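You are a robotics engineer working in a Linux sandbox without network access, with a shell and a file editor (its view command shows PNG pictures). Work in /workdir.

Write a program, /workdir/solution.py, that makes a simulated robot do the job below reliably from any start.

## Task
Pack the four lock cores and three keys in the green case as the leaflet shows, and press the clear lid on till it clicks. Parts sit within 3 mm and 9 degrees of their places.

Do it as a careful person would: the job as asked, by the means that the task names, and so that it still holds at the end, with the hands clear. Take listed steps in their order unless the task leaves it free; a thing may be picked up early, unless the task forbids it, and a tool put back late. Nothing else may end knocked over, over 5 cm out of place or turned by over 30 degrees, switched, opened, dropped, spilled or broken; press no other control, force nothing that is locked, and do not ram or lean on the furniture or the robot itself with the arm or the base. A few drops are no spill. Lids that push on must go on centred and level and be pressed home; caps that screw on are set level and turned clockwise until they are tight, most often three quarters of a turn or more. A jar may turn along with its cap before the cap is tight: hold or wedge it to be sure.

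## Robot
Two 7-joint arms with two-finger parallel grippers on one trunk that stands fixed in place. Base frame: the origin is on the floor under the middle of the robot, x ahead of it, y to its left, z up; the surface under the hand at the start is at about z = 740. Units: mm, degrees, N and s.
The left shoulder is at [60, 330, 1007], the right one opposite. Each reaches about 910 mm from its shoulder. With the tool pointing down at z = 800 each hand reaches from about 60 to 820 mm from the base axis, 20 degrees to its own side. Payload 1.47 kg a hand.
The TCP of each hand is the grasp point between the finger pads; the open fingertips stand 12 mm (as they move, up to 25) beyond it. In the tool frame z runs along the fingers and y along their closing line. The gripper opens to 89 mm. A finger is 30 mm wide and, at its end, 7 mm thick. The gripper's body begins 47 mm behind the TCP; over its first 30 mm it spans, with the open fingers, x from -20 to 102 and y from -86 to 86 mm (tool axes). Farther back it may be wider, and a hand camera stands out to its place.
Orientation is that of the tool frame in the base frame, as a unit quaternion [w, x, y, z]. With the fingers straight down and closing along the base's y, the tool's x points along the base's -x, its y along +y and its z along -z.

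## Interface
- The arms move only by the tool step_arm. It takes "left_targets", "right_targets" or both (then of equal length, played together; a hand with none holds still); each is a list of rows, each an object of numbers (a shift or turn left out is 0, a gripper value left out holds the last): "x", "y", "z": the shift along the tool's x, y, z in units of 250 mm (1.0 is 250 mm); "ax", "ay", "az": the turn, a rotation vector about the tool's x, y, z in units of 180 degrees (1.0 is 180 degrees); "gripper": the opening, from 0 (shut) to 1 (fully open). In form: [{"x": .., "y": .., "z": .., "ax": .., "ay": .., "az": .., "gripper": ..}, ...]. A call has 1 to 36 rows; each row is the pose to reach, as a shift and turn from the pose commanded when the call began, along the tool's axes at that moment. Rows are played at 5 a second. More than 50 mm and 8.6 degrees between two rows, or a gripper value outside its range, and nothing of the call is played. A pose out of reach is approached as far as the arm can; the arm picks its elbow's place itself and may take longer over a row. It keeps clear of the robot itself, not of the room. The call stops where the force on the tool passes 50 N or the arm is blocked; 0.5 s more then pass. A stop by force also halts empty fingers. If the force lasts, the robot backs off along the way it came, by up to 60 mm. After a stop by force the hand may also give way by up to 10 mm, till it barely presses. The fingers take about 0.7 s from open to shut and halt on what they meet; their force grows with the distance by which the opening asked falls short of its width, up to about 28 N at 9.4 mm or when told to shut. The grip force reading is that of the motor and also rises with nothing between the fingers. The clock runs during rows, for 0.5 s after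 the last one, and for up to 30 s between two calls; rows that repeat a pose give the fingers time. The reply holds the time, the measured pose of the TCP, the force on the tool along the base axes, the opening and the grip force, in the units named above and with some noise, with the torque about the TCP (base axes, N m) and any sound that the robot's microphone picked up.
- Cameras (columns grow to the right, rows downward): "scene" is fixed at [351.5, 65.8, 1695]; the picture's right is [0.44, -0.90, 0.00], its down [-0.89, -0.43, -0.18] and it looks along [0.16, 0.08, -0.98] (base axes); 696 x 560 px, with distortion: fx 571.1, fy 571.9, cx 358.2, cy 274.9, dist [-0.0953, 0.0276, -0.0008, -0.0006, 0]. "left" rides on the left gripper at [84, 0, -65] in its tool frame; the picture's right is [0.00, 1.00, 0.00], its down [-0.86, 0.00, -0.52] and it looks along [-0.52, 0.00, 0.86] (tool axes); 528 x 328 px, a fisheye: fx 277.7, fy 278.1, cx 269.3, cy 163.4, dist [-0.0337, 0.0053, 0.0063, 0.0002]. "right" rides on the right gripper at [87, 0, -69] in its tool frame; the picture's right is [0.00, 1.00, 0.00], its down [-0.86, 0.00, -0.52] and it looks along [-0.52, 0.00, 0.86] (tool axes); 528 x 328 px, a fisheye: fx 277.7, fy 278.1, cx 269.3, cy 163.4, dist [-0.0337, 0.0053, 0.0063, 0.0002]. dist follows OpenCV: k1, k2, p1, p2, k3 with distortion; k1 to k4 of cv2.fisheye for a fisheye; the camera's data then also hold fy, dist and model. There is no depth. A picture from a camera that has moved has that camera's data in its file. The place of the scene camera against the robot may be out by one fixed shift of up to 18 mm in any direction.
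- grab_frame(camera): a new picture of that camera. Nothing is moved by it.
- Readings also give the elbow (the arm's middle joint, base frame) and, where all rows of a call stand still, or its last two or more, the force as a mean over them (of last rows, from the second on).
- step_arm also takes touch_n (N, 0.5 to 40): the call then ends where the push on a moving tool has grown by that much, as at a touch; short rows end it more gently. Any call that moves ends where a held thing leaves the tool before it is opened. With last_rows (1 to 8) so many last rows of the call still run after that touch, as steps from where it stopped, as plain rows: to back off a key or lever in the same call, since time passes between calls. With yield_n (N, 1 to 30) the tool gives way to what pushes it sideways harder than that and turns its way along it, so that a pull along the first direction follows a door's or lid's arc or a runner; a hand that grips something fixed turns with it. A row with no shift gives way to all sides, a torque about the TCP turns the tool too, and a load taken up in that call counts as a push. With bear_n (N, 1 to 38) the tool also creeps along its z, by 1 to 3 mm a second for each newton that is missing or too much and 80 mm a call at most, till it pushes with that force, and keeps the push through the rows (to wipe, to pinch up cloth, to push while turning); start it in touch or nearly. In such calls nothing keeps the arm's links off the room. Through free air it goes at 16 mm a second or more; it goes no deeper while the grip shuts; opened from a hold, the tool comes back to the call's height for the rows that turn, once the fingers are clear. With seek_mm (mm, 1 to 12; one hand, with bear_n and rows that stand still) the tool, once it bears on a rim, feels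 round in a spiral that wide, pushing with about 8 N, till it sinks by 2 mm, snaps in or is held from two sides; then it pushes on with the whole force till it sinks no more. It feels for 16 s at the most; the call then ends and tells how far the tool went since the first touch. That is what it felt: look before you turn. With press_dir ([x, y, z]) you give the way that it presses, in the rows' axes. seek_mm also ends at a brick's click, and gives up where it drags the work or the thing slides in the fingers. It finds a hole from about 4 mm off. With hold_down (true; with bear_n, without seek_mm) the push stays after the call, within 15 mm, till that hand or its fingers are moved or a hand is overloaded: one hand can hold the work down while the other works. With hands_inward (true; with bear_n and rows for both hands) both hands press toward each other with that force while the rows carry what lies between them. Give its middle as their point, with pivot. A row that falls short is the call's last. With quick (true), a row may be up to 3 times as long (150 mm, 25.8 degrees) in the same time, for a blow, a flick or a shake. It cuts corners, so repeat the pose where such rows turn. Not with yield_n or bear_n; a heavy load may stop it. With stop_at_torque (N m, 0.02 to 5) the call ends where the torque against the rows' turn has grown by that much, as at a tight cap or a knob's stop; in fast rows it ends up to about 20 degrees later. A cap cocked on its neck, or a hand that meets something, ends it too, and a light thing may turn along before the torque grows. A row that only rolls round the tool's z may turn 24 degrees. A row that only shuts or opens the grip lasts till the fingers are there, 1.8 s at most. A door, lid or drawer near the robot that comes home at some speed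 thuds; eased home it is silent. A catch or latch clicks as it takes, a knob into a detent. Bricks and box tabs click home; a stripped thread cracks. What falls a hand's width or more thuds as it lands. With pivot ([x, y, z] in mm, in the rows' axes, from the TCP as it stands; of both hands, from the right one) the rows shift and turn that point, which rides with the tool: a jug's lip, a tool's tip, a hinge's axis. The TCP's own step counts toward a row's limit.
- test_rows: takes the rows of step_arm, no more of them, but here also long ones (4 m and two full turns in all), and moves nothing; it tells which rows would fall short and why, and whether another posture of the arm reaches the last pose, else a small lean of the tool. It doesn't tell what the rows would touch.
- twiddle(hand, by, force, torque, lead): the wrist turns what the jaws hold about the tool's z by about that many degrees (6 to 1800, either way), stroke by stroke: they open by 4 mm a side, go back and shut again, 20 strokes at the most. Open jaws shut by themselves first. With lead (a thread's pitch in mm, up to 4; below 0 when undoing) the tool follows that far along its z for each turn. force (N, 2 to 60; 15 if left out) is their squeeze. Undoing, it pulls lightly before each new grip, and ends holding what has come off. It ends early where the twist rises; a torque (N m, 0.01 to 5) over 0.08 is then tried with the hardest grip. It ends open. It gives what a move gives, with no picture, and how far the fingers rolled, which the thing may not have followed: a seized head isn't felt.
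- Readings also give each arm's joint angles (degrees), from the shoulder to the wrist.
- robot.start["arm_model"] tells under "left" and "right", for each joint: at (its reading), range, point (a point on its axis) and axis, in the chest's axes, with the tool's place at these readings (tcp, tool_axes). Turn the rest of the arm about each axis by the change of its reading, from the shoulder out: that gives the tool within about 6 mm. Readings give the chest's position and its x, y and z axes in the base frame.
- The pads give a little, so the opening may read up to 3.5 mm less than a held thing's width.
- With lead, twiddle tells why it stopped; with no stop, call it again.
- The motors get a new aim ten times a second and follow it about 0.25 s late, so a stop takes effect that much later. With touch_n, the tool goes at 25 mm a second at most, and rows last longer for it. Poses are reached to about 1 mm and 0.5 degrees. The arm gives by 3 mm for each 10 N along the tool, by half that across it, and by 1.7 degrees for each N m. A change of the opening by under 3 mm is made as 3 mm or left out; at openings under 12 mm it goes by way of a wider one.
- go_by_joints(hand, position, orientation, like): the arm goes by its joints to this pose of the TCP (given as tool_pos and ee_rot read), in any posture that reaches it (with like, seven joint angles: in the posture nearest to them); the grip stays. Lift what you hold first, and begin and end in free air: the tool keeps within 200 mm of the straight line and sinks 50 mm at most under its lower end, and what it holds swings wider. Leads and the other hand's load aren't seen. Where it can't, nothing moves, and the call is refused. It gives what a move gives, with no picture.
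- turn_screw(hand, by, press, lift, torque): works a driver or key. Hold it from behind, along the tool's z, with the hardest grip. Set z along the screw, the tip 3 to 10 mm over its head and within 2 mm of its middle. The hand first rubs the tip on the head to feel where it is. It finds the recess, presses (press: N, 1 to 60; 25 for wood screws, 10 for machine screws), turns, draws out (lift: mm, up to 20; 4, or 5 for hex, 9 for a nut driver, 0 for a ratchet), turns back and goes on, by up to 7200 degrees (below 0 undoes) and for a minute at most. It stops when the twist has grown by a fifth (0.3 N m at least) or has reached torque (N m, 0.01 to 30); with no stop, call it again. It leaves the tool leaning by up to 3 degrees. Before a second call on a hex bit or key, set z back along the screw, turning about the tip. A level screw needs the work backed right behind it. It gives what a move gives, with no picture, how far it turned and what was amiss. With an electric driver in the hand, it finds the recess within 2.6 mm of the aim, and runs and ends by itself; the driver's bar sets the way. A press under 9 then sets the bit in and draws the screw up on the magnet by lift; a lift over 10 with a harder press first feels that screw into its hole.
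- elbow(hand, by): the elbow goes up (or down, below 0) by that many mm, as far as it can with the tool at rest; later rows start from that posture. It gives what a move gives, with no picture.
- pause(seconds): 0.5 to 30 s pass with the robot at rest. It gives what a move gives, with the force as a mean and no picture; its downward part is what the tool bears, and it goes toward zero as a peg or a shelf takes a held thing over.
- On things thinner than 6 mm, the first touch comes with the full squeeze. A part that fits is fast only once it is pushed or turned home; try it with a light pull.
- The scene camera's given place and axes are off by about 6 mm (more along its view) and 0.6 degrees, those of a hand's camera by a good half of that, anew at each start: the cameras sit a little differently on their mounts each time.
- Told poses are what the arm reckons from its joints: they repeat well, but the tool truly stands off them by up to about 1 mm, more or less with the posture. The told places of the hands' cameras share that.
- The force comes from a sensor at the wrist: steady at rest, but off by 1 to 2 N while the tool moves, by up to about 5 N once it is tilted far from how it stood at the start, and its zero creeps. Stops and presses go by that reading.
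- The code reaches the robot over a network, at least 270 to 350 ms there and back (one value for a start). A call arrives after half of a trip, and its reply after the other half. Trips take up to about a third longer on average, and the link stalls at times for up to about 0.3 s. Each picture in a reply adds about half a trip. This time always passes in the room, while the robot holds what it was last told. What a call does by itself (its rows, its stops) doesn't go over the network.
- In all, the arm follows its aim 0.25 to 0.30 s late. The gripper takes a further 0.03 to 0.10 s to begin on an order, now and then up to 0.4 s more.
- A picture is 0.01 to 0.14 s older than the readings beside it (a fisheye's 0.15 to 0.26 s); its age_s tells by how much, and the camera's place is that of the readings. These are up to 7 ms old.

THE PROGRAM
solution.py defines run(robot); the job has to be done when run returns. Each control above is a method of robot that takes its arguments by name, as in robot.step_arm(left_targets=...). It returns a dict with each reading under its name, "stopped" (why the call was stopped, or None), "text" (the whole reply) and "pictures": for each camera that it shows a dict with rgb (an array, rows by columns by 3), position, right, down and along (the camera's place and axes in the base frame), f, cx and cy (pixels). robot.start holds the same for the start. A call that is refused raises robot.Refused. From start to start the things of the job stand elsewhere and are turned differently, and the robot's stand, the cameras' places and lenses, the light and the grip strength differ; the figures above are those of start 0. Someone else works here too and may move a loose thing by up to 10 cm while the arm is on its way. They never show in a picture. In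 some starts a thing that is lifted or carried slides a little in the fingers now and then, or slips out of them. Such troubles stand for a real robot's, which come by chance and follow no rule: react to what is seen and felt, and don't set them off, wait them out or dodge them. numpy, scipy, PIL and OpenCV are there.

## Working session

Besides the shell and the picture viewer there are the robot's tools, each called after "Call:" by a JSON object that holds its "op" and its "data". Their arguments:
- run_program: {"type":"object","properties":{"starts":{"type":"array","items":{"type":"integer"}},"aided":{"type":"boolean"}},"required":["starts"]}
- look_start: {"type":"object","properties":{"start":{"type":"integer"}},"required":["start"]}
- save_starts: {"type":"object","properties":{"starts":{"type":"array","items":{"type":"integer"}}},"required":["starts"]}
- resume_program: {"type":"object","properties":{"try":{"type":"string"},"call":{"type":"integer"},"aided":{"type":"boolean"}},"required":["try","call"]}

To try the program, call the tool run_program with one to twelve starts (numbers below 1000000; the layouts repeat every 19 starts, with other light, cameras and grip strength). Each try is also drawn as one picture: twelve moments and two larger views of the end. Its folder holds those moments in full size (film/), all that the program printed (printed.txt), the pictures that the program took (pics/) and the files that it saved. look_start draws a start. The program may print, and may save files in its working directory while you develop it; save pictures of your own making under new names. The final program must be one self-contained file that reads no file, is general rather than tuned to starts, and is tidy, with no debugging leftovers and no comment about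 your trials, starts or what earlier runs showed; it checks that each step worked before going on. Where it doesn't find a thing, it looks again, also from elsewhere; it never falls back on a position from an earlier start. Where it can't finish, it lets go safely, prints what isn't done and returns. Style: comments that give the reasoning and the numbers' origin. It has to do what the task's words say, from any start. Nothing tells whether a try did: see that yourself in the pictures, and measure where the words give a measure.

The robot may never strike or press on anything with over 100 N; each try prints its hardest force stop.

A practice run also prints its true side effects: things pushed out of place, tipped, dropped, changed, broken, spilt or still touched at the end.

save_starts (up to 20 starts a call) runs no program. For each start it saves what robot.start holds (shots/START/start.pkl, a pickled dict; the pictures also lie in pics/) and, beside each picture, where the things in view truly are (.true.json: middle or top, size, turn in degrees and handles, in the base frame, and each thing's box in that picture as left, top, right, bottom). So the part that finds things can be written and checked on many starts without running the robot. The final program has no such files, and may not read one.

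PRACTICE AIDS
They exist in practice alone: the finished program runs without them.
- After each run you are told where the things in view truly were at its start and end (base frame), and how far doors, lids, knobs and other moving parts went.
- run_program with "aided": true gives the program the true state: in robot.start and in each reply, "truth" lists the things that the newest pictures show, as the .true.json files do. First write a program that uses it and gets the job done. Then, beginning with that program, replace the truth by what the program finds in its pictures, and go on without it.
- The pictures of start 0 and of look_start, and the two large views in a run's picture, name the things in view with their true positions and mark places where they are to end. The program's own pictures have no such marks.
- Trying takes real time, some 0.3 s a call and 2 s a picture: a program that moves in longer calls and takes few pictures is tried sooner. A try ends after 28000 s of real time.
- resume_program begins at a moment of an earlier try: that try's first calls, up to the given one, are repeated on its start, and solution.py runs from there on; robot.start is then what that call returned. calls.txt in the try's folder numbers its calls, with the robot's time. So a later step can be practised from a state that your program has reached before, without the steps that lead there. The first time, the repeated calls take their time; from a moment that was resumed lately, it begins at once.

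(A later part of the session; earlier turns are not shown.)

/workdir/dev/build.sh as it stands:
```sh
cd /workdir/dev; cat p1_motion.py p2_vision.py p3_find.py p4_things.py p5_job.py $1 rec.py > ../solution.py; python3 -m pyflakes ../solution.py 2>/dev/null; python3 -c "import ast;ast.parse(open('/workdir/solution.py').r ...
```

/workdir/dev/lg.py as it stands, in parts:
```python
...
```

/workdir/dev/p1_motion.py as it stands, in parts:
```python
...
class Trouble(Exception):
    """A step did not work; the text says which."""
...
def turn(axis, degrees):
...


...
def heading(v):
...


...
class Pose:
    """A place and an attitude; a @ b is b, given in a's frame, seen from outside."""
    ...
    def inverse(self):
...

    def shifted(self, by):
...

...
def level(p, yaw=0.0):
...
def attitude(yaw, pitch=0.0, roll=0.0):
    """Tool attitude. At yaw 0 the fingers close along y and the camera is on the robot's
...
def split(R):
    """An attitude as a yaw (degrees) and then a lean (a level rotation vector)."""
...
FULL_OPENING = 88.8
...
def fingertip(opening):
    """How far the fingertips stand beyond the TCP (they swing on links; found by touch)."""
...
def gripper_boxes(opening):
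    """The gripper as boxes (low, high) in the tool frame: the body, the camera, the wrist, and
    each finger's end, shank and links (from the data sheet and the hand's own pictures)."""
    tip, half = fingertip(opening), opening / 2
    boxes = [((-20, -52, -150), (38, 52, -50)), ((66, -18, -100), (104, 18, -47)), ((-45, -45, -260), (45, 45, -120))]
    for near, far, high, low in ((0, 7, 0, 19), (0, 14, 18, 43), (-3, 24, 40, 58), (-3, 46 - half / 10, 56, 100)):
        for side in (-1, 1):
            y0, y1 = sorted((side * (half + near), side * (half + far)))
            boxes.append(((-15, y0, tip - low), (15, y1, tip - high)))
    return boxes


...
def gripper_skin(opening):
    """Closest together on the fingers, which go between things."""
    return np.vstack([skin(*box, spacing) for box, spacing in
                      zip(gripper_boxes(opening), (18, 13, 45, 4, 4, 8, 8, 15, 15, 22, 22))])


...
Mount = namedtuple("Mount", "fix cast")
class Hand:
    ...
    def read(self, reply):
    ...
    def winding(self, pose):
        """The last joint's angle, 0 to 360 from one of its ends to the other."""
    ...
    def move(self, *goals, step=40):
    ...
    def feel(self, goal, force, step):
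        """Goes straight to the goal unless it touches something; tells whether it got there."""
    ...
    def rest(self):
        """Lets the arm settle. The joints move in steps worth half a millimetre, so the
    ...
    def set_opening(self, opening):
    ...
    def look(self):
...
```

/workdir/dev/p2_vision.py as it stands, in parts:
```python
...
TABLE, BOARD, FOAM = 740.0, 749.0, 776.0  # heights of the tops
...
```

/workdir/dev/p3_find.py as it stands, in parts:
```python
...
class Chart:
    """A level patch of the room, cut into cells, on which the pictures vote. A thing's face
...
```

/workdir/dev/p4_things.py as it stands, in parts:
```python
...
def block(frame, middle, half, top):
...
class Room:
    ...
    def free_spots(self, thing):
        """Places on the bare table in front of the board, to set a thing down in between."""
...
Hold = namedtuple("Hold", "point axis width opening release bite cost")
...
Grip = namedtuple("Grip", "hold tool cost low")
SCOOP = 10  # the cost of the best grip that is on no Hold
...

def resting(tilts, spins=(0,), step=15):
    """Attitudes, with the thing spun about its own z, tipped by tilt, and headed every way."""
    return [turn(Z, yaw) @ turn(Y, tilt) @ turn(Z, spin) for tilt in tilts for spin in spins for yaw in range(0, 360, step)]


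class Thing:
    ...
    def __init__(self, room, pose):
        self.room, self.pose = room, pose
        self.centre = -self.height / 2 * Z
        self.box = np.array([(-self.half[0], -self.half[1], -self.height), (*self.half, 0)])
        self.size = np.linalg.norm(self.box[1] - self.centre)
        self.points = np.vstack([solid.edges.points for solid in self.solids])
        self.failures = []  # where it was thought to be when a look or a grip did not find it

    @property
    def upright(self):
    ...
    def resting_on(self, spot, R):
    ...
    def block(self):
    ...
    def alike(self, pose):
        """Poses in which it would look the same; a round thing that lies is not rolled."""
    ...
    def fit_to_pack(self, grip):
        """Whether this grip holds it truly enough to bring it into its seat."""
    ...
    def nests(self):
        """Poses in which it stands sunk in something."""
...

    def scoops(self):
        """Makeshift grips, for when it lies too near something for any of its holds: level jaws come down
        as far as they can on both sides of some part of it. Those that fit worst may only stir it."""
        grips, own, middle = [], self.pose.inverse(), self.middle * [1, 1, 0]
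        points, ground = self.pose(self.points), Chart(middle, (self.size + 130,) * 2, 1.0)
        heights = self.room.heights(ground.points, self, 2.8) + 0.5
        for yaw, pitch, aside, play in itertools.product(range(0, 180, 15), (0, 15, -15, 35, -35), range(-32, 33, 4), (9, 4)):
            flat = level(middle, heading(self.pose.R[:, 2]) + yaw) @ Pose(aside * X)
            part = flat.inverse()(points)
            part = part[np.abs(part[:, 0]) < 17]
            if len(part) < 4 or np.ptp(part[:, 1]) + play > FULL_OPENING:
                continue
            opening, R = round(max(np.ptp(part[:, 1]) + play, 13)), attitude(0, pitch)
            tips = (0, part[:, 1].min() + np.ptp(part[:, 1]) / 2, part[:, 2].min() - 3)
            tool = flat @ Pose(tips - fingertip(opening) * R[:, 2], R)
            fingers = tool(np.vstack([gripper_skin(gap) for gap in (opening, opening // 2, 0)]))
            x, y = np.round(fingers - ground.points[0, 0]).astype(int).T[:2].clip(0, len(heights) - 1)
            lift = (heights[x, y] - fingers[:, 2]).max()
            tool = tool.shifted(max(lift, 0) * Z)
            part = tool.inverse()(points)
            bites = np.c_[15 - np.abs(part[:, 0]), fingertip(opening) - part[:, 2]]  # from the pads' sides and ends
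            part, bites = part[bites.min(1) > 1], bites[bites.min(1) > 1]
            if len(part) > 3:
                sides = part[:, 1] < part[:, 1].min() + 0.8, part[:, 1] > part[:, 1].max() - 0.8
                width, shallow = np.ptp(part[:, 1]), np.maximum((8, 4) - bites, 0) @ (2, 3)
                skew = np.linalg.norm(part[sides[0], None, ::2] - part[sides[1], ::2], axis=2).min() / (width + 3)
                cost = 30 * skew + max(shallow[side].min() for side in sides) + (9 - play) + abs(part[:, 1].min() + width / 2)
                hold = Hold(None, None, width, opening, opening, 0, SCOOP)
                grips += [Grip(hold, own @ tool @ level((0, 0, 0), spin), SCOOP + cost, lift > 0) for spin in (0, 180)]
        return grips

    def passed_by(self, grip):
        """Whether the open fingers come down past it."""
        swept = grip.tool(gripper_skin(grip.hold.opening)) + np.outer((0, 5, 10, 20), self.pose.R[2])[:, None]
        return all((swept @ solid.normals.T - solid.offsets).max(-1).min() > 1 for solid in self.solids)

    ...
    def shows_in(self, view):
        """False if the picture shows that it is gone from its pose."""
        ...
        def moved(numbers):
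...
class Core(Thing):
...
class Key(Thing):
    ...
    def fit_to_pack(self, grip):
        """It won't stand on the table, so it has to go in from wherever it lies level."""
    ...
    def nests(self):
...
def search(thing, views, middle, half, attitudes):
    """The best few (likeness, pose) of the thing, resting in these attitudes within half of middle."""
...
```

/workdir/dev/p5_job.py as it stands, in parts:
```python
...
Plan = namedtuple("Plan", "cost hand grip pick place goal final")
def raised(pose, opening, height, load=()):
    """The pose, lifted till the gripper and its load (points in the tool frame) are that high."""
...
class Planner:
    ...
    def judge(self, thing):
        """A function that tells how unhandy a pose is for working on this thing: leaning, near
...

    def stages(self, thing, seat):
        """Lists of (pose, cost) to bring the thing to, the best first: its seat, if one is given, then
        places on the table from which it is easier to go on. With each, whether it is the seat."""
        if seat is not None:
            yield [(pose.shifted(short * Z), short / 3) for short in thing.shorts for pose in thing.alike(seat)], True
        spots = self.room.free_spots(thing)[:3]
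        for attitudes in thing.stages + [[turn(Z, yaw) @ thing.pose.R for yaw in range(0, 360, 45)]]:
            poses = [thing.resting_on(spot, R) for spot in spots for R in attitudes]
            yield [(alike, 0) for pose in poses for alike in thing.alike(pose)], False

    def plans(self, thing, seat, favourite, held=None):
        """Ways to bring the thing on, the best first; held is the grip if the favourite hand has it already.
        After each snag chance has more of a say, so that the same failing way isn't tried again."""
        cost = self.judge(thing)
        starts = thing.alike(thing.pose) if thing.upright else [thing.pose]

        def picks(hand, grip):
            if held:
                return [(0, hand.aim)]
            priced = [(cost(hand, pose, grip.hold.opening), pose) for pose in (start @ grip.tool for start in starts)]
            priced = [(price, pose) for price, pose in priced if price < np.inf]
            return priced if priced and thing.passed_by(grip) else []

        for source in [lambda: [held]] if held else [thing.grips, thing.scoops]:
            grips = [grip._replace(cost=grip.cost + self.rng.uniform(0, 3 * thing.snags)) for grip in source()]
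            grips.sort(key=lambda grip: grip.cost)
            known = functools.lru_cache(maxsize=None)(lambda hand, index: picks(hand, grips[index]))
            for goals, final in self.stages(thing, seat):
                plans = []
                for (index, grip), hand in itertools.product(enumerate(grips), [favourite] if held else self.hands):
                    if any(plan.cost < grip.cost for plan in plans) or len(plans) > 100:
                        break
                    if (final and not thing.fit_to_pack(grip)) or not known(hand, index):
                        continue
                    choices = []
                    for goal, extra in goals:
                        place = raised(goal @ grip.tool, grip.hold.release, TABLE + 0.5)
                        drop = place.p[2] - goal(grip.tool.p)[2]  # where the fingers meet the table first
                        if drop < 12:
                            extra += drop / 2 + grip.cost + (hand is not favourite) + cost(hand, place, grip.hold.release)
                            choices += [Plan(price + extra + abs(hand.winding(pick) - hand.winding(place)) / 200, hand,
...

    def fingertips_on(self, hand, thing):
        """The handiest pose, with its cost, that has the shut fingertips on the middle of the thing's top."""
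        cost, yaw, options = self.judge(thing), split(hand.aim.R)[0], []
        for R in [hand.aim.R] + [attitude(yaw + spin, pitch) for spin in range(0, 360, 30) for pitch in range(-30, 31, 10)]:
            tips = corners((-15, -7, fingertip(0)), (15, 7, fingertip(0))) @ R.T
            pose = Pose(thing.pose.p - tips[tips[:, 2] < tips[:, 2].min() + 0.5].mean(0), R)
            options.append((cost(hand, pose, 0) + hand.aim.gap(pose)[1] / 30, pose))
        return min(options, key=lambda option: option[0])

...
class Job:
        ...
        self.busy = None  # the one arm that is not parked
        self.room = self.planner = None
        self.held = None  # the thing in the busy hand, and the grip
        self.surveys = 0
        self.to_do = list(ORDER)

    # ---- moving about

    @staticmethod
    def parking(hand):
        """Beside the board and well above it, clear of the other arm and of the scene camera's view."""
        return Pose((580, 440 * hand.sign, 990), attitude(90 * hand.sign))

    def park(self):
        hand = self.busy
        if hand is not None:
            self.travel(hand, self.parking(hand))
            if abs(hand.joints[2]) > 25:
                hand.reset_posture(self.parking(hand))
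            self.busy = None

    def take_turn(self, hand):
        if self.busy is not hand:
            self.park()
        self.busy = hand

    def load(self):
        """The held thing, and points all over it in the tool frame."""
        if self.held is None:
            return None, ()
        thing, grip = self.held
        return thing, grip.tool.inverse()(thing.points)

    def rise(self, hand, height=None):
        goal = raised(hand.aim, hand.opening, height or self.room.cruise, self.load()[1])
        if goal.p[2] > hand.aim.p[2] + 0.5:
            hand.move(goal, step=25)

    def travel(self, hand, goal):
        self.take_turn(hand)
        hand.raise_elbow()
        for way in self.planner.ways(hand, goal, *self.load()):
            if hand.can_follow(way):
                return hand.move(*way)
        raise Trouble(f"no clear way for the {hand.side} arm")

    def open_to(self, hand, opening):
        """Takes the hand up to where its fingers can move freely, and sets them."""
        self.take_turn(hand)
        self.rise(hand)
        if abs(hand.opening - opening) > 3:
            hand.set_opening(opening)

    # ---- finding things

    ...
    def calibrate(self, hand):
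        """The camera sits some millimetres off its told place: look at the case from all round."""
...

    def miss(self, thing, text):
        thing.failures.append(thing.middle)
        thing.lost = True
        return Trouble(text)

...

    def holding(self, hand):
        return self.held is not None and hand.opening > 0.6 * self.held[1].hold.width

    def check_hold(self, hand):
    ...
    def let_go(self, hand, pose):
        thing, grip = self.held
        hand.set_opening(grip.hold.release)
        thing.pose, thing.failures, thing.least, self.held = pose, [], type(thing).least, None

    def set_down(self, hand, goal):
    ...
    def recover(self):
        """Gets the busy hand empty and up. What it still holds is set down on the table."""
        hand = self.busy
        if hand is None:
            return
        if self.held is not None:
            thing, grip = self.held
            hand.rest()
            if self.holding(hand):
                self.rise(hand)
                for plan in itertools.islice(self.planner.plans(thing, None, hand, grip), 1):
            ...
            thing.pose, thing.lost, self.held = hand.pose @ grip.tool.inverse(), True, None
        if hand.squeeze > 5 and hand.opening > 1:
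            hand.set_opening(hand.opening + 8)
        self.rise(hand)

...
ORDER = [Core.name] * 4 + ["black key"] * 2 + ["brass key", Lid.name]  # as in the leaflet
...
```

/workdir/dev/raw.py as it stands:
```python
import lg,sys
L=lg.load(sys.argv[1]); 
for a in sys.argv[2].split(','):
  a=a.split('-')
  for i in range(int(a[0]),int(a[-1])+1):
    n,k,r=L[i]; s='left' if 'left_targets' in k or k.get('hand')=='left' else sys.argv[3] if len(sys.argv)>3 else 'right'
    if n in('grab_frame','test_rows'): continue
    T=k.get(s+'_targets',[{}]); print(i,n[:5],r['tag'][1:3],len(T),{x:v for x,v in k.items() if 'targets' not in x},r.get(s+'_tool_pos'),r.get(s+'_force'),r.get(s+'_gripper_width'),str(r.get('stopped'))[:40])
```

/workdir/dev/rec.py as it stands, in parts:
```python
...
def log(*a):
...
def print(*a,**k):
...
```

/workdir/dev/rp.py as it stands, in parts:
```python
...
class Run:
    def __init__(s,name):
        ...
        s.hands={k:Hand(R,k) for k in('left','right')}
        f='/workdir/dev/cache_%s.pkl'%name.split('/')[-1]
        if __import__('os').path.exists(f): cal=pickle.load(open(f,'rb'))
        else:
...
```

View /workdir/v/sh.png

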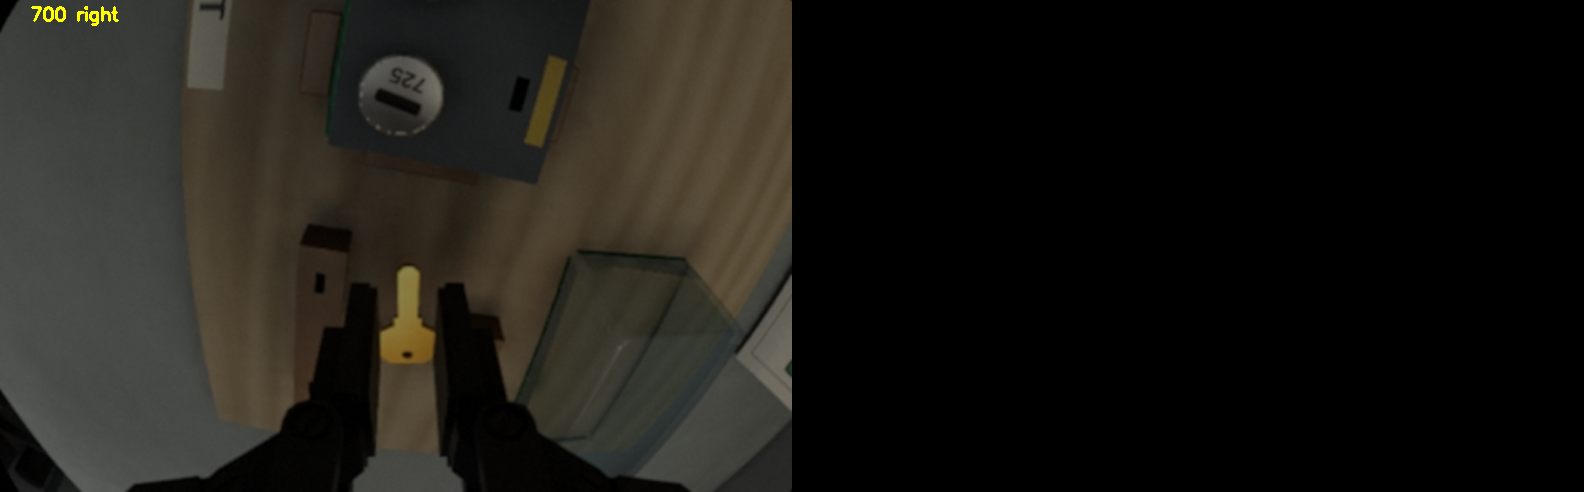

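```bash
cd /workdir/dev; python3 - <<'E'
s=open('p1_motion.py').read()
s=s.replace('''    for near, far, high, low in ((0, 7, 0, 19), (0, 14, 18, 43), (-3, 24, 40, 58), (-3, 46 - half / 10, 56, 100)):
        for side in (-1, 1):
            y0, y1 = sorted((side * (half + near), side * (half + far)))
            boxes.append(((-15, y0, tip - low), (15, y1, tip - high)))
''','''    for wide, near, far, high, low in ((15, 0, 7, 0, 43), (11, 6, 13.5, 7.5, 43), (15, -3, 24, 40, 58),
                                       (15, -3, 46 - half / 10, 56, 100)):
        for side in (-1, 1):
            y0, y1 = sorted((side * (half + near), side * (half + far)))
            boxes.append(((-wide, y0, tip - low), (wide, y1, tip - high)))
''')
s=s.replace("(18, 13, 45, 4, 4, 8, 8, 15, 15, 22, 22)","(18, 13, 45, 4.5, 4.5, 7.5, 7.5, 15, 15, 22, 22)")
open('p1_motion.py','w').write(s)

s=open('p4_things.py').read()
a=s.index("    def scoops(self):"); b=s.index("    def passed_by")
s=s[:a]+'''    def scoops(self):
        """Makeshift grips, for when it lies too near something for any of its holds: level jaws come down
        as far as they can on both sides of some part of it, with nothing else between them."""
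        grips, own, middle = [], self.pose.inverse(), self.middle * [1, 1, 0]
        points, ground = self.pose(self.points), Chart(middle, (self.size + 130,) * 2, 1.0)
        heights = self.room.heights(ground.points, self, 2.8) + 0.5
        for yaw, pitch, aside, play in itertools.product(range(0, 180, 15), (0, 15, -15, 35, -35), range(-32, 33, 4), (9, 4)):
            flat = level(middle, heading(self.pose.R[:, 2]) + yaw) @ Pose(aside * X)
            part = flat.inverse()(points)
            part = part[np.abs(part[:, 0]) < 17]
            if len(part) < 4 or np.ptp(part[:, 1]) + play > FULL_OPENING:
                continue
            span, R = np.ptp(part[:, 1]), attitude(0, pitch)
            opening, tip = round(max(span + play, 12)), fingertip(span)
            tool = flat @ Pose((0, part[:, 1].min() + span / 2, part[:, 2].min() - 3) - tip * R[:, 2], R)
            fingers = tool(np.vstack([gripper_skin(gap) + (tip - fingertip(gap)) * Z for gap in (opening, opening // 2, 0)]))
            x, y = np.round(fingers - ground.points[0, 0]).astype(int).T[:2].clip(0, len(heights) - 1)
            lift = (heights[x, y] - fingers[:, 2]).max()
            tool = tool.shifted(max(lift, 0) * Z)
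            misfit = pinch_misfit(tool.inverse()(points) - tip * Z)
            if misfit < np.inf:
                hold = Hold(None, None, span, opening, opening, 0, SCOOP)
                grips += [Grip(hold, own @ tool @ level((0, 0, 0), spin), SCOOP + misfit + 9 - play, lift > 0) for spin in (0, 180)]
        return grips

'''+s[b:]
s=s.replace('''def resting(tilts''','''def pinch_misfit(points):
    """How badly the pads would hold a body with these points (tool axes, from between the fingertips).
    It slips out if it is met on a slant or by the pads' very edges, or widens beyond them."""
    bites = np.c_[15 - np.abs(points[:, 0]), -points[:, 2]]
    within, near = (bites.min(1) > margin for margin in (1, -2))
    if within.sum() < 4:
        return np.inf
    part, shallow = points[within], np.maximum((8, 4) - bites[within], 0) @ (2, 3)
    low, high = part[:, 1].min(), part[:, 1].max()
    sides = part[:, 1] < low + 0.8, part[:, 1] > high - 0.8
    slant = np.linalg.norm(part[sides[0], None, ::2] - part[sides[1], ::2], axis=2).min() / (high - low + 3)
    widening = np.ptp(points[near, 1]) - (high - low)
    return 30 * slant + max(shallow[side].min() for side in sides) + 5 * widening + abs(low + high) / 2


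def resting(tilts''')
s=s.replace('''        self.failures = []  # where it was thought to be when a look or a grip did not find it
''','''        self.failures = []  # where it was thought to be when a look or a grip did not find it
        self.bad_widths = []  # of the grips that have failed since it was last moved
''')
open('p4_things.py','w').write(s)

s=open('p5_job.py').read()
a=s.index("    def stages(self"); b=s.index("    def fingertips_on")
s=s[:a]+'''    def stages(self, thing, seat):
        """Lists of (pose, cost) to bring the thing to, the best first: its seat, if one is given, then places
        on the table from which it is easier to go on, at worst lying as it does. With each, whether it is the seat."""
        stages = []
        if seat is not None:
            stages.append(([(pose.shifted(short * Z), short / 3) for short in thing.shorts for pose in thing.alike(seat)], True))
        for rank, attitudes in enumerate(thing.stages + [[turn(Z, yaw) @ thing.pose.R for yaw in range(0, 360, 45)]]):
            poses = [thing.resting_on(spot, R) for spot in self.room.free_spots(thing)[:3] for R in attitudes]
            stages.append(([(alike, 2 * rank) for pose in poses for alike in thing.alike(pose)], False))
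        return stages

    def plans(self, thing, seat, favourite, held=None):
        """Ways to bring the thing on, the best first; held is the grip if the favourite hand has it already.
        On a hold it is brought as far as can be; with a scoop, the grip matters more than where it gets to."""
        stages = self.stages(thing, seat)
        if held:
            sources = [(lambda: [held], stages)]
        else:
            anywhere = [goal for goals, final in stages if not final for goal in goals]
            sources = [(thing.grips, stages), (thing.scoops, [(anywhere, False)])]
        for source, stages in sources[::-1] if len(thing.bad_widths) % 3 == 2 else sources:
            # So that the same failing way isn't tried again, each snag also gives chance more of a say.
            grips = [grip._replace(cost=grip.cost + self.rng.uniform(0, 3 * thing.snags)
                                   + sum(12 for width in thing.bad_widths if abs(width - grip.hold.width) < 2))
                     for grip in source()]
            yield from self.pair_up(thing, sorted(grips, key=lambda grip: grip.cost), stages, favourite, held)

    def pair_up(self, thing, grips, stages, favourite, held):
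        """For stage after stage, the best plans with one of these grips, which come cheapest first."""
        cost, starts = self.judge(thing), thing.alike(thing.pose) if thing.upright else [thing.pose]

        @functools.lru_cache(maxsize=None)
        def picks(hand, index):
            poses = [start @ grips[index].tool for start in starts]
            priced = [(0, hand.aim)] if held else [(cost(hand, pose, grips[index].hold.opening), pose) for pose in poses]
            priced = [(price, pose) for price, pose in priced if price < np.inf]
            return priced if priced and (held or thing.passed_by(grips[index])) else []

        for goals, final in stages:
            plans = []
            for (index, grip), hand in itertools.product(enumerate(grips), [favourite] if held else self.hands):
                if any(plan.cost < grip.cost for plan in plans) or len(plans) > 100:
                    break
                if (final and not thing.fit_to_pack(grip)) or not picks(hand, index):
                    continue
                choices = []
                for goal, extra in goals:
                    place = raised(goal @ grip.tool, grip.hold.release, TABLE + 0.5)
                    drop = place.p[2] - goal(grip.tool.p)[2]  # where the fingers meet the table first
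                    if drop < 12:
                        extra += drop / 2 + grip.cost + (hand is not favourite) + cost(hand, place, grip.hold.release)
                        choices += [Plan(price + extra + abs(hand.winding(pick) - hand.winding(place)) / 200, hand,
                                         grip, pick, place, goal, final) for price, pick in picks(hand, index)]
                plans += sorted((plan for plan in choices if plan.cost < np.inf), key=lambda plan: plan.cost)[:2]
            yield from sorted(plans, key=lambda plan: plan.cost)[:10]

'''+s[b:]
a=s.index("    def miss(self"); b=s.index("    def holding(self")
s=s[:a]+'''    @staticmethod
    def miss(thing, text):
        thing.failures.append(thing.middle)
        thing.lost = True
        return Trouble(text)

    def pick(self, thing, plan):
        hand, grip, hold = plan.hand, plan.grip, plan.grip.hold
        self.open_to(hand, hold.opening)
        self.travel(hand, raised(plan.pick, hold.opening, min(self.room.cruise, thing.block().top + 25)))
        if not thing.shows_in(hand.look()) and thing.snags % 3 < 2:
            raise Trouble(f"the {thing.name} seems to have been moved")
        thing.bad_widths.append(hold.width)
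        if grip.low:
            # The arm's height is good to 1 mm only: feel for the ground, so that the fingertips,
            # which swing out as they shut, will just brush it.
            swing = fingertip(hold.width) - fingertip(hand.opening)
            if hand.feel(plan.pick.shifted(3 * Z), 4, 5) and not hand.feel(plan.pick.shifted(-(3 + swing) * Z), 2.5, 0.7):
                log("ground", (hand.pose.p - plan.pick.p).round(1), hand.force)
                hand.move(hand.aim.shifted((swing - 0.6) * Z))
        else:
            hand.feel(plan.pick, 5, 5)
        hand.rest()
        if hand.pose.p[2] > plan.pick.p[2] + 3.5:
            raise self.miss(thing, f"the fingers met something on the way to the {thing.name}")
        off = plan.pick.inverse()(hand.pose.p)
        hand.set_opening(0)
        log("gripped", hand.opening, hand.squeeze, hand.force, "off", off.round(1))
        # A scooped thing may turn to fit the jaws, and the lid may be held at a slant.
        least = 1.5 if hold.cost == SCOOP else hold.width - 2.2
        if not least < hand.opening < hold.width + (hold.width / 5 + 1.5 if hold.cost > 2 else 1.5):
            raise self.miss(thing, f"the grip on the {thing.name} reads {hand.opening} mm")
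        # The jaws centre it; along the pads it is wherever the hand came to rest.
        self.held = thing, grip._replace(tool=grip.tool @ Pose(off * [1, 0, 1]), hold=hold._replace(width=hand.opening))
        self.rise(hand)
        self.check_hold(hand)
        thing.failures, thing.bad_widths, thing.least = [], [], type(thing).least

'''+s[b:]
s=s.replace('''        thing.pose, thing.failures, thing.least, self.held = pose, [], type(thing).least, None
''','''        thing.pose, self.held = pose, None
''')
s=s.replace("if hand.squeeze > 5 and hand.opening > 1:","if hand.squeeze > 5:")
open('p5_job.py','w').write(s)
E
export OMP_NUM_THREADS=1 OPENBLAS_NUM_THREADS=1; time (python3 t_30.py 0 & python3 t_30.py 1; wait); python3 t_31.py
```

```text
black key [(('1', False), 74), (('1', True), 19), (('2', False), 107)] 0.6
brass key [(('1', False), 46), (('1', True), 2), (('2', False), 50), (('None', None), 2)] 0.5
lock core [(('0', False), 61), (('0', True), 7), (('1', False), 7), (('2', False), 19)] 1.5
2
[12.7 18.8 27.6 39.9 61.4]
real	2m42.425s
user	5m15.861s
sys	0m2.630s
```

```bash
cd /workdir; grep -H "plan lock core.*final False" runs/01[4689]_*/log.txt runs/020_*/log.txt | awk '{split($1,a,"/"); s=substr(a[2],10); print s%19, a[2], $5,$6,$7,$8,$9}' | sort -n | uniq -c | awk '{print $2,$3,$4,$6,$7}' | uniq | tr '\n' ';' | cut -c1-3000
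```

```text
0 014_start38 left False cost;0 016_start76 left 0 low;0 016_start76 right 0 low;0 018_start95 left 0 low;1 019_start96 left 0 final;1 019_start96 left 0 low;1 019_start96 left 1 final;1 019_start96 left 1 low;2 014_start40 left False cost;2 019_start97 left 0 final;4 014_start42 left False cost;4 020_start99 left 0 0;4 020_start99 left 0 1;4 020_start99 left 0 2;6 016_start82 left 0 final;6 016_start82 left 2 final;6 016_start82 right 0 low;6 016_start82 right 3 final;6 020_start101 left 2 20;6 020_start101 right 2 15;6 020_start101 right 2 16;6 020_start101 right 2 18;6 020_start101 right 2 19;6 020_start101 right 2 20;6 020_start101 right 2 21;6 020_start101 right 2 22;6 020_start101 right 2 28;7 020_start102 left 0 0;7 020_start102 left 0 1;7 020_start102 right 0 0;8 014_start46 left False cost;8 014_start46 right False cost;8 020_start103 left 0 3;8 020_start103 right 0 0;9 020_start104 right 0 0;9 020_start104 right 1 10;10 020_start105 left 0 2;13 014_start51 left False cost;13 018_start89 left 0 final;13 018_start89 left 0 low;13 018_start89 left 1 final;18 019_start94 left 0 final;18 019_start94 left 0 low;18 019_start94 right 0 low;18 019_start94 right 1 final;
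```

View /workdir/v/b.png

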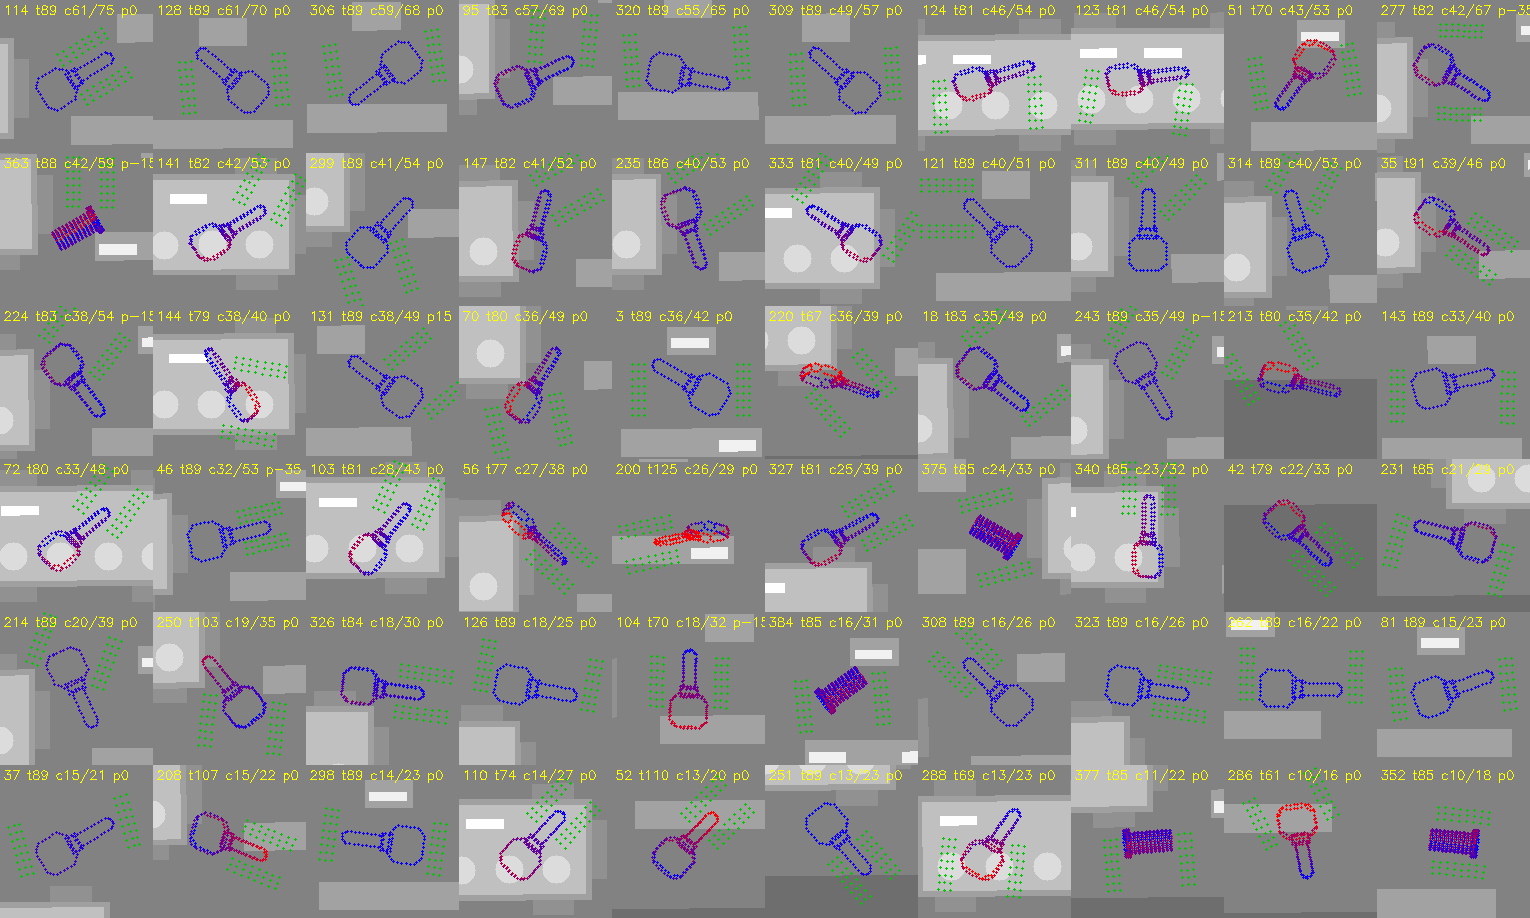

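```bash
cd /workdir; tail -qn1 runs/020_*/log.txt; cd dev; cat > x3.py <<'E'


# ---- test extra: resumes with the first N things packed
_N=NN
_stock=Job.take_stock
def _s(self):
    room=self.room
    for hand in self.hands[::-1]: self.calibrate(hand)
    room.leaflet=room.board@Pose((170,0,-9))
    room.things=[Core(room,room.case) for _ in range(4)]+[Key(room,room.case,b) for b in (False,False,True)]
    for i,t in enumerate(room.things):
        t.packed=i<_N; t.lost=not t.packed; t.pose=t.nests()[i if i<4 else i-4]
        if i==_N: t.pose=room.case@Pose((10,-120,0))
    self.to_do=[ORDER[_N]]
Job.take_stock=_s
E
sed 's/NN/6/' x3.py > x3b.py; sh build.sh x3b.py
```

```text
[804|1370] real 1445 cpu 150
[1144|1825] real 1839 cpu 264
[2302|3976] real 4195 cpu 1171
[2303|3621] real 3564 cpu 628
[881|1459] real 1579 cpu 198
[1562|2645] real 2669 cpu 495
[735|1150] real 1349 cpu 145
[1057|1790] real 1883 cpu 271
```

Call:
{"op": "resume_program", "data": {"try": "020_start102", "call": 658, "aided": true}}

```text
start 102: the program ran to its end; ended at 1133 s after 46 calls; force stops 0; side effects: none; picture: runs/021_start102/film.png
truly, at the start (base frame, mm): matched core middle [615.0, 172.0, 753.0], turned -180.0 degrees; matched core middle [465.0, 77.0, 762.0], turned 102.0 degrees; matched core middle [446.0, 32.0, 747.0], turned 116.0 degrees; matched core middle [536.0, 49.0, 762.0], turned -66.0 degrees; black-headed key middle [514.0, -190.0, 773.0], turned -90.0 degrees; black-headed key middle [514.0, -245.0, 773.0], turned -90.0 degrees; fitting key middle [574.0, -217.0, 773.0], turned -90.0 degrees; case lid middle [636.0, -228.0, 772.0], turned 97.0 degrees; core case middle [540.0, -80.0, 762.0], turned -90.0 degrees; core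 set kit board middle [590.0, -80.0, 751.0], turned -90.0 degrees; green crew t-shirt middle [594.0, 459.0, 797.0], its own corners (two of the hem, then the upper outer ends) [[502.0, 495.0, 746.0], [541.0, 465.0, 745.0], [486.0, 370.0, 754.0], [505.0, 430.0, 745.0]], the middle of its top edge [632.0, 454.0, 841.0], 11% lying open; shirt basket middle [590.0, 460.0, 762.0], turned 90.0 degrees
truly, at the end (base frame, mm): matched core middle [528.0, -39.0, 774.0], turned 166.0 degrees; matched core middle [529.0, -66.0, 774.0], turned 78.0 degrees; matched core middle [529.0, -122.0, 774.0], turned 168.0 degrees; matched core middle [529.0, -94.0, 774.0], turned -79.0 degrees; black-headed key middle [555.0, -43.0, 779.0], turned 90.0 degrees; black-headed key middle [555.0, -80.0, 779.0], turned -90.0 degrees; fitting key middle [548.0, -209.0, 750.0], turned 11.0 degrees; case lid middle [636.0, -228.0, 772.0], turned 97.0 degrees; green crew t-shirt middle [594.0, 459.0, 797.0], its own corners (two of the hem, then the upper outer ends) [[502.0, 495.0, 746.0], [541.0, 465.0, 745.0], [486.0, 370.0, 754.0], [505.0, 430.0, 745.0]], the middle of its top edge [632.0, 454.0, 841.0], 11% lying open; shirt basket middle [590.0, 460.0, 762.0], turned 90.0 degrees; folded green t-shirt middle [624.0, -594.0, 769.0], turned -89.0 degrees; folded green t-shirt middle [641.0, -589.0, 749.0], turned -91.0 degrees; core case middle [541.0, -80.0, 762.0], turned -90.0 degrees; core set kit board middle [590.0, -80.0, 751.0], turned -90.0 degrees
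Stopped: the right hand's camera did not find the case. Not done: lock core, lock core, lock core, lock core, black key, black key, brass key, lid.
```

```bash
cd /workdir/dev; cat > mk3.py <<'E'
# python3 mk3.py RUN N [x y]: builds a resume test for thing N
from rp import *
r=Run(sys.argv[1]); cal=pickle.load(open('cache_%s.pkl'%sys.argv[1],'rb'))
s=open('x3.py').read().replace('NN',sys.argv[2]).replace("for hand in self.hands[::-1]: self.calibrate(hand)","for hand in self.hands[::-1]:\n        v=%r[hand.side]; hand.mount=Mount(Pose(*v[:2]),np.array(v[2])); hand.case=Pose(*v[3:]); room.place(hand.case)"%{k:[x.tolist() for x in v] for k,v in cal.items()})
if len(sys.argv)>3: s=s.replace('(10,-120,0)','(%s,%s,0)'%tuple(sys.argv[3:5]))
open('x3b.py','w').write(s)
E
python3 mk3.py 020_start102 6; sh build.sh x3b.py
```

```text
(no output)
```

Call:
{"op": "resume_program", "data": {"try": "020_start102", "call": 658, "aided": true}}

```text
start 102: the program ran to its end; ended at 1320 s after 155 calls; force stops 0; side effects: none; picture: runs/022_start102/film.png
truly, at the start (base frame, mm): matched core middle [615.0, 172.0, 753.0], turned -180.0 degrees; matched core middle [465.0, 77.0, 762.0], turned 102.0 degrees; matched core middle [446.0, 32.0, 747.0], turned 116.0 degrees; matched core middle [536.0, 49.0, 762.0], turned -66.0 degrees; black-headed key middle [514.0, -190.0, 773.0], turned -90.0 degrees; black-headed key middle [514.0, -245.0, 773.0], turned -90.0 degrees; fitting key middle [574.0, -217.0, 773.0], turned -90.0 degrees; case lid middle [636.0, -228.0, 772.0], turned 97.0 degrees; core case middle [540.0, -80.0, 762.0], turned -90.0 degrees; core set kit board middle [590.0, -80.0, 751.0], turned -90.0 degrees; green crew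 t-shirt middle [594.0, 459.0, 797.0], its own corners (two of the hem, then the upper outer ends) [[502.0, 495.0, 746.0], [541.0, 465.0, 745.0], [486.0, 370.0, 754.0], [505.0, 430.0, 745.0]], the middle of its top edge [632.0, 454.0, 841.0], 11% lying open; shirt basket middle [590.0, 460.0, 762.0], turned 90.0 degrees
truly, at the end (base frame, mm): matched core middle [528.0, -39.0, 774.0], turned 166.0 degrees; matched core middle [529.0, -66.0, 774.0], turned 78.0 degrees; matched core middle [528.0, -123.0, 774.0], turned 168.0 degrees; matched core middle [529.0, -94.0, 774.0], turned -79.0 degrees; black-headed key middle [554.0, -43.0, 779.0], turned 90.0 degrees; black-headed key middle [554.0, -80.0, 779.0], turned -90.0 degrees; fitting key middle [554.0, -118.0, 779.0], turned 90.0 degrees; case lid middle [636.0, -229.0, 772.0], turned 97.0 degrees; green crew t-shirt middle [594.0, 459.0, 797.0], its own corners (two of the hem, then the upper outer ends) [[502.0, 495.0, 746.0], [541.0, 465.0, 745.0], [486.0, 370.0, 754.0], [505.0, 430.0, 745.0]], the middle of its top edge [632.0, 454.0, 841.0], 11% lying open; shirt basket middle [590.0, 460.0, 762.0], turned 90.0 degrees; folded green t-shirt middle [624.0, -594.0, 769.0], turned -89.0 degrees; folded green t-shirt middle [641.0, -589.0, 749.0], turned -91.0 degrees; core case middle [540.0, -80.0, 762.0], turned -90.0 degrees; core set kit board middle [590.0, -81.0, 751.0], turned -90.0 degrees
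the grip on the brass key reads 0.0 mm; trying again
the right arm was stopped on its way (None); trying again
The cores and keys are packed and the lid has clicked.
```

```bash
cd /workdir; cut -c1-190 runs/022_*/log.txt | head -60
```

```text
[20|1086] hunt brass key 70 4 [((0.71), [547, -209, 750]), ((0.38), [523, -201, 758]), ((0.23), [568, -202, 778]), ((0.23), [547, -201, 773])]
[37|1122] measured brass key 4 0.88  [ 548.2 -209.5  750.8] moved 1.3 tilt 90 -80
[38|1122] plan brass key right hold 2 17 48.5 low final False cost 24.2 pick (175, 0, 0) place (100, 0, 0) goal [-171.2  110.5  -34.5]
[46|1138] ground [ 0.2 -0.4 -1.8] [-0.5  0.5  0.3]
[49|1143] gripped 0.0 22.1 [-0.3 -2.1  7.7] off [0.1 0.8 0.5]
[49|1143] >> the grip on the brass key reads 0.0 mm; trying again
[51|1146] >> the right arm was stopped on its way (None); trying again
[69|1168] hunt brass key 70 4 [((0.65), [550, -204, 750]), ((0.39), [564, -224, 750]), ((0.38), [524, -232, 760]), ((0.34), [542, -225, 750])]
[87|1206] measured brass key 4 0.8  [ 550.  -204.5  751.3] moved 1.4 tilt 90 -76
[88|1206] plan brass key right hold 2 34 48.5 low final False cost 41.5 pick (179, 0, 0) place (100, 0, 0) goal [-171.2  110.5  -34.5]
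[96|1222] ground [-0.4  0.2 -1.7] [-0.3  0.3  0.5]
[99|1227] gripped 2.0 24.0 [-0.8  4.2  3.7] off [-0.4 -0.2  0.7]
[104|1236] set down [1.1 0.7 5.5] [-0.2  0.4 -0.4] 2.0
[107|1239] plan brass key right hold 1 2 21.6 low final True cost 23.1 pick (-155, 65, -65) place (180, 25, 25) goal [ 14.8 -38.1  35. ]
[125|1267] measured brass key 4 0.74  [394.6  23.7 749.9] moved 44.5 tilt 78 -81
[126|1267] plan brass key right hold 0 0 2.9  final True cost 13.4 pick (99, 6, 6) place (-90, 72, -72) goal [ 14.8 -38.1  39. ]
[135|1284] gripped 2.4 24.8 [-0.3  0.6  0.2] off [-0.3 -0.  -0.1]
[140|1294] case [-0.2 -0.4  0.2] 0.08 0.4
[143|1300] above [-0.1 -0.1 -0. ]
[145|1304] poke 0 0 True 8.8 of 9.0 [2.  0.  0.9] [-0.2 -0.8  0.2]
[152|1316] felt -0.6 [-0.5  0.1  1. ] (-90, 0, 0)
[155|1320] >> The cores and keys are packed and the lid has clicked.
[155|1320] real 215 cpu 33
```

```bash
cd /workdir/dev; python3 raw.py 022_start102 45-52; cat > gs.py <<'E'
import glob,re,sys
for d in sorted(glob.glob('/workdir/runs/%s*'%sys.argv[1])):
    try: ls=open(d+'/log.txt').read().split('\n')
    except: continue
    plan=meas=None; prev=''
    for l in ls:
        if '] plan' in l: plan=l; gr=''
        if '] measured' in l: meas=l
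        if '] ground' in l: gr=l.split('ground')[1]
        if 'gripped' in l and re.search(sys.argv[2],plan) and meas and 'tilt 0 ' not in meas:
            o=re.search(r'plan (\w+) \w* ?\w+ hold (.*?) +final.*pick (\(.*?\))',plan); m=re.search(r'([\d.]+) *\] moved.*tilt (\d+)',meas)
            s=' '.join([d[-12:].replace('start',''),o[1],o[2],o[3],'z',m[1],'t',m[2],'->',l.split('gripped')[1].split()[0],re.search(r'(-?[\d.]+) *\] off',l)[1]])
            if s[:40]!=prev[:40]: print(s)
            prev=s
E
python3 gs.py 01[89] 'brass'; python3 gs.py 020 'key' | grep -v "^.020_10[23] brass"
```

```text
/018_86 brass 0 (-91, 3, 0) z 773.1 t 3 -> 2.9 0.2
/018_89 brass 0 (90, 12, 12) z 772.7 t 3 -> 2.3 -1.7
/018_90 brass 0 (-91, 3, 0) z 773. t 3 -> 2.3 -0.1
/018_93 brass 0 (90, 3, 0) z 772.8 t 3 -> 2.3 0.
/018_95 brass 0 (-90, 3, 0) z 772.9 t 3 -> 2.4 0.1
/018_95 brass 1 low (179, 12, -12) z 750.9 t 90 -> 22.0 0.
/018_95 brass 1 low (-155, 65, -65) z 742.1 t 90 -> 22.0 -1.7
/019_88 brass 0 (-91, 3, 0) z 773.6 t 3 -> 2.8 0.
/019_92 brass 0 (-91, 3, 0) z 772.7 t 3 -> 2.7 0.4
/019_96 brass 0 (-91, 3, 0) z 773.1 t 3 -> 2.4 -0.3
/019_97 brass 0 (-91, 3, 0) z 773.4 t 3 -> 2.8 -0.1
020_100 black 0 0 5.0 (90, 18, 18) z 772.9 t 3 -> 4.9 0.
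020_100 black 1 2 21.6 low (170, 6, 6) z 751.8 t 90 -> 22.0 0.3
020_100 black 1 2 21.6 low (178, 65, -65) z 742.5 t 90 -> 22.0 1.1
020_100 black 0 0 5.0 (90, 12, 12) z 772.6 t 3 -> 4.9 0.2
020_100 black 1 5 21.6 low (-173, 6, 6) z 752.2 t 90 -> 22.0 0.2
020_100 black 1 2 21.6 low (-155, 65, -65) z 742.3 t 90 -> 22.0 0.6
020_100 brass 0 0 2.9 (-91, 3, 0) z 772.5 t 3 -> 2.4 0.2
020_100 brass 2 25 24.5 low (-148, 0, 0) z 750.8 t 90 -> 0.0 2.9
020_100 brass 1 2 21.6 low (72, 6, -6) z 750.2 t 90 -> 22.0 -0.2
020_100 brass 1 2 21.6 low (-155, 65, -65) z 741.1 t 90 -> 22.0 0.6
020_102 black 0 0 5.0 (90, 3, 0) z 773. t 3 -> 4.8 0.
020_102 black 1 4 21.6 low (179, 6, 6) z 752. t 90 -> 22.0 1.3
020_102 black 1 2 21.6 low (155, 65, -65) z 742.8 t 90 -> 22.0 0.2
020_102 black 0 0 5.0 (-91, 3, 0) z 772.8 t 3 -> 4.8 0.
020_102 black 1 3 21.6 low (173, 0, 0) z 752. t 90 -> 22.0 0.9
020_102 black 1 2 21.6 low (-155, 65, -65) z 742.8 t 90 -> 22.0 0.7
020_102 brass 0 0 2.9 (-91, 3, 0) z 772.8 t 3 -> 2.4 0.5
020_102 brass 2 20 7.2 low (101, 0, 0) z 750.7 t 90 -> 0.0 2.
020_102 brass 2 18 7.2 low (-80, 0, 0) z 750.8 t 90 -> 0.0 0.1
020_102 brass 2 24 7.2 low (-80, 0, 0) z 750.8 t 90 -> 0.0 2.6
020_102 brass 2 20 7.2 low (-81, 0, 0) z 751. t 90 -> 0.0 0.4
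020_102 brass 2 23 7.2 low (100, 0, 0) z 763.2 t 102 -> 0.0 3.3
020_103 black 0 0 5.0 (90, 3, 0) z 772.7 t 3 -> 5.2 -0.2
020_103 black 2 10 7.2 (-152, 0, 0) z 753.9 t 90 -> 7.2 -0.2
020_103 black 1 2 21.6 low (155, 65, -65) z 742.7 t 90 -> 22.0 -1.5
020_103 black 0 0 5.0 (-90, 3, 0) z 772.3 t 3 -> 5.2 -0.3
020_103 black 1 4 21.6 low (180, 6, 6) z 752.5 t 90 -> 22.0 -0.4
020_103 black 1 2 21.6 low (-157, 0, 0) z 742.8 t 90 -> 22.0 -0.3
020_103 black 1 2 21.6 low (-156, 0, 0) z 742.7 t 90 -> 22.0 0.5
020_103 black 1 2 21.6 low (-155, 0, 0) z 742.5 t 90 -> 22.0 -0.8
020_103 black 1 2 21.6 low (-156, 0, 0) z 743. t 90 -> 22.0 -0.7
020_103 black 1 2 21.6 low (-155, 0, 0) z 742.6 t 90 -> 22.0 0.4
020_103 black 1 2 21.6 low (-156, 0, 0) z 742.9 t 90 -> 22.0 0.7
020_103 black 1 2 21.6 low (-155, 0, 0) z 742.9 t 90 -> 22.0 0.3
020_103 black 1 2 21.6 low (-156, 0, 0) z 742.6 t 90 -> 22.0 0.3
020_103 black 1 2 21.6 low (-155, 0, 0) z 742.8 t 90 -> 22.0 0.
020_103 black 1 2 21.6 low (-156, 0, 0) z 742.8 t 90 -> 22.0 -0.6
020_103 black 1 2 21.6 low (-156, 65, -65) z 742.6 t 90 -> 22.0 -0.8
020_103 brass 0 0 2.9 (-91, 3, 0) z 773. t 3 -> 2.4 -0.8
020_103 brass 2 29 12.6 low (-31, 0, 0) z 755.9 t 79 -> 0.0 -0.9
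020_103 brass 2 15 7.2 low (-147, 0, 0) z 750.8 t 90 -> 0.0 1.5
020_103 brass 2 17 7.2 low (-147, 0, 0) z 750.8 t 90 -> 0.0 0.6
020_103 brass 2 19 7.2 low (-145, 0, 0) z 750.8 t 90 -> 0.0 2.
020_103 brass 2 19 7.2 low (-144, 0, 0) z 750.7 t 90 -> 0.0 2.
020_103 brass 2 23 7.2 low (-142, 0, 0) z 763.2 t 102 -> 0.0 1.9
020_103 brass 2 21 7.2 low (-140, 0, 0) z 750.6 t 90 -> 0.0 1.5
020_103 brass 2 32 7.2 low (-140, 15, -15) z 763.2 t 102 -> 6.8 -1.
020_103 brass 1 2 21.6 low (-151, 65, -65) z 741.6 t 90 -> 22.0 0.2
020_104 black 0 0 5.0 (90, 3, 0) z 773.9 t 3 -> 4.8 0.2
020_104 black 1 3 21.6 low (-144, 6, 6) z 742.7 t 90 -> 22.0 0.3
020_104 black 1 2 21.6 low (155, 65, -65) z 742.7 t 90 -> 22.0 0.1
020_104 black 0 0 5.0 (-90, 3, 0) z 772.9 t 3 -> 5.2 0.5
020_104 black 1 7 21.6 (-165, 4, 0) z 764.6 t 124 -> 22.4 0.5
020_104 black 1 2 21.6 low (-155, 65, -65) z 742.7 t 90 -> 22.0 0.7
020_104 brass 0 0 2.9 (89, 3, 0) z 773.7 t 3 -> 2.8 0.1
020_104 brass 2 19 19.5 low (-166, 0, 0) z 757.6 t 71 -> 0.0 0.1
020_104 brass 1 4 21.6 low (-177, 12, -12) z 751.1 t 90 -> 22.0 0.5
020_104 brass 1 2 21.6 low (-153, 65, -65) z 741.5 t 90 -> 22.0 0.4
020_105 black 0 0 5.0 (-90, 3, 0) z 772.8 t 3 -> 4.8 -0.1
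020_105 black 1 3 21.6 low (166, 6, 6) z 751.8 t 90 -> 22.0 1.4
020_105 black 1 2 21.6 low (179, 65, -65) z 742.2 t 90 -> 22.0 2.4
020_105 black 2 12 7.3 low (146, 0, 0) z 747.8 t 103 -> 6.9 0.9
020_105 black 1 2 21.6 low (156, 65, -65) z 743. t 90 -> 22.0 2.4
020_105 black 0 0 5.0 (-90, 3, 0) z 773.1 t 3 -> 5.2 0.3
020_105 black 0 3 5.0 (88, 36, 36) z 767.7 t 102 -> 4.8 1.3
020_105 brass 0 0 2.9 (90, 3, 0) z 773.5 t 3 -> 2.4 0.2
/020_98 black 0 0 5.0 (-90, 3, 0) z 773.2 t 3 -> 5.3 -0.6
/020_98 black 0 0 5.0 (-90, 3, 0) z 772.8 t 3 -> 5.3 -0.5
/020_98 brass 0 0 2.9 (-91, 3, 0) z 773.2 t 3 -> 2.3 -0.3
/020_98 brass 2 34 7.2 low (-155, 15, -15) z 750.5 t 90 -> 0.0 -0.2
/020_98 brass 2 25 23.8 low (177, 0, 0) z 750.7 t 90 -> 0.0 4.4
/020_98 brass 2 24 22.1 low (148, 0, 0) z 750.8 t 90 -> 23.2 5.1
/020_98 brass 1 2 21.6 low (159, 65, -65) z 741.5 t 90 -> 22.0 1.5
/020_99 black 0 0 5.0 (90, 3, 0) z 772.7 t 3 -> 4.8 -0.4
/020_99 black 1 3 21.6 low (-137, 6, 6) z 751.5 t 90 -> 22.1 -1.
/020_99 black 1 2 21.6 low (-155, 65, -65) z 742.3 t 90 -> 22.1 -0.3
/020_99 black 0 0 5.0 (90, 3, 0) z 772.3 t 3 -> 5.1 -0.7
/020_99 black 2 33 20.5 low (-178, 0, 0) z 752. t 90 -> 47.9 2.7
/020_99 black 2 32 20.5 low (-178, 0, 0) z 752. t 90 -> 47.9 2.8
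/020_99 black 2 33 20.5 low (-178, 0, 0) z 752. t 90 -> 47.9 1.9
/020_99 black 2 13 7.2 low (-82, 0, 0) z 751.6 t 90 -> 7.1 0.2
/020_99 black 1 2 21.6 low (155, 65, -65) z 742.4 t 90 -> 22.1 0.2
/020_99 brass 0 0 2.9 (-91, 3, 0) z 773. t 3 -> 2.7 0.5
/020_99 brass 1 4 21.6 low (-177, 36, -36) z 789. t 90 -> 22.1 -0.4Traceback (most recent call last):
  File "/workdir/dev/raw.py", line 2, in <module>
    L=lg.load(sys.argv[1]);
  File "/workdir/dev/lg.py", line 11, in load
    p['file']=rest[k]; assert rest[k].endswith(c+'.png'); k+=1
                              ~~~~~~~~~~~~~~~~^^^^^^^^^^
AssertionError
```

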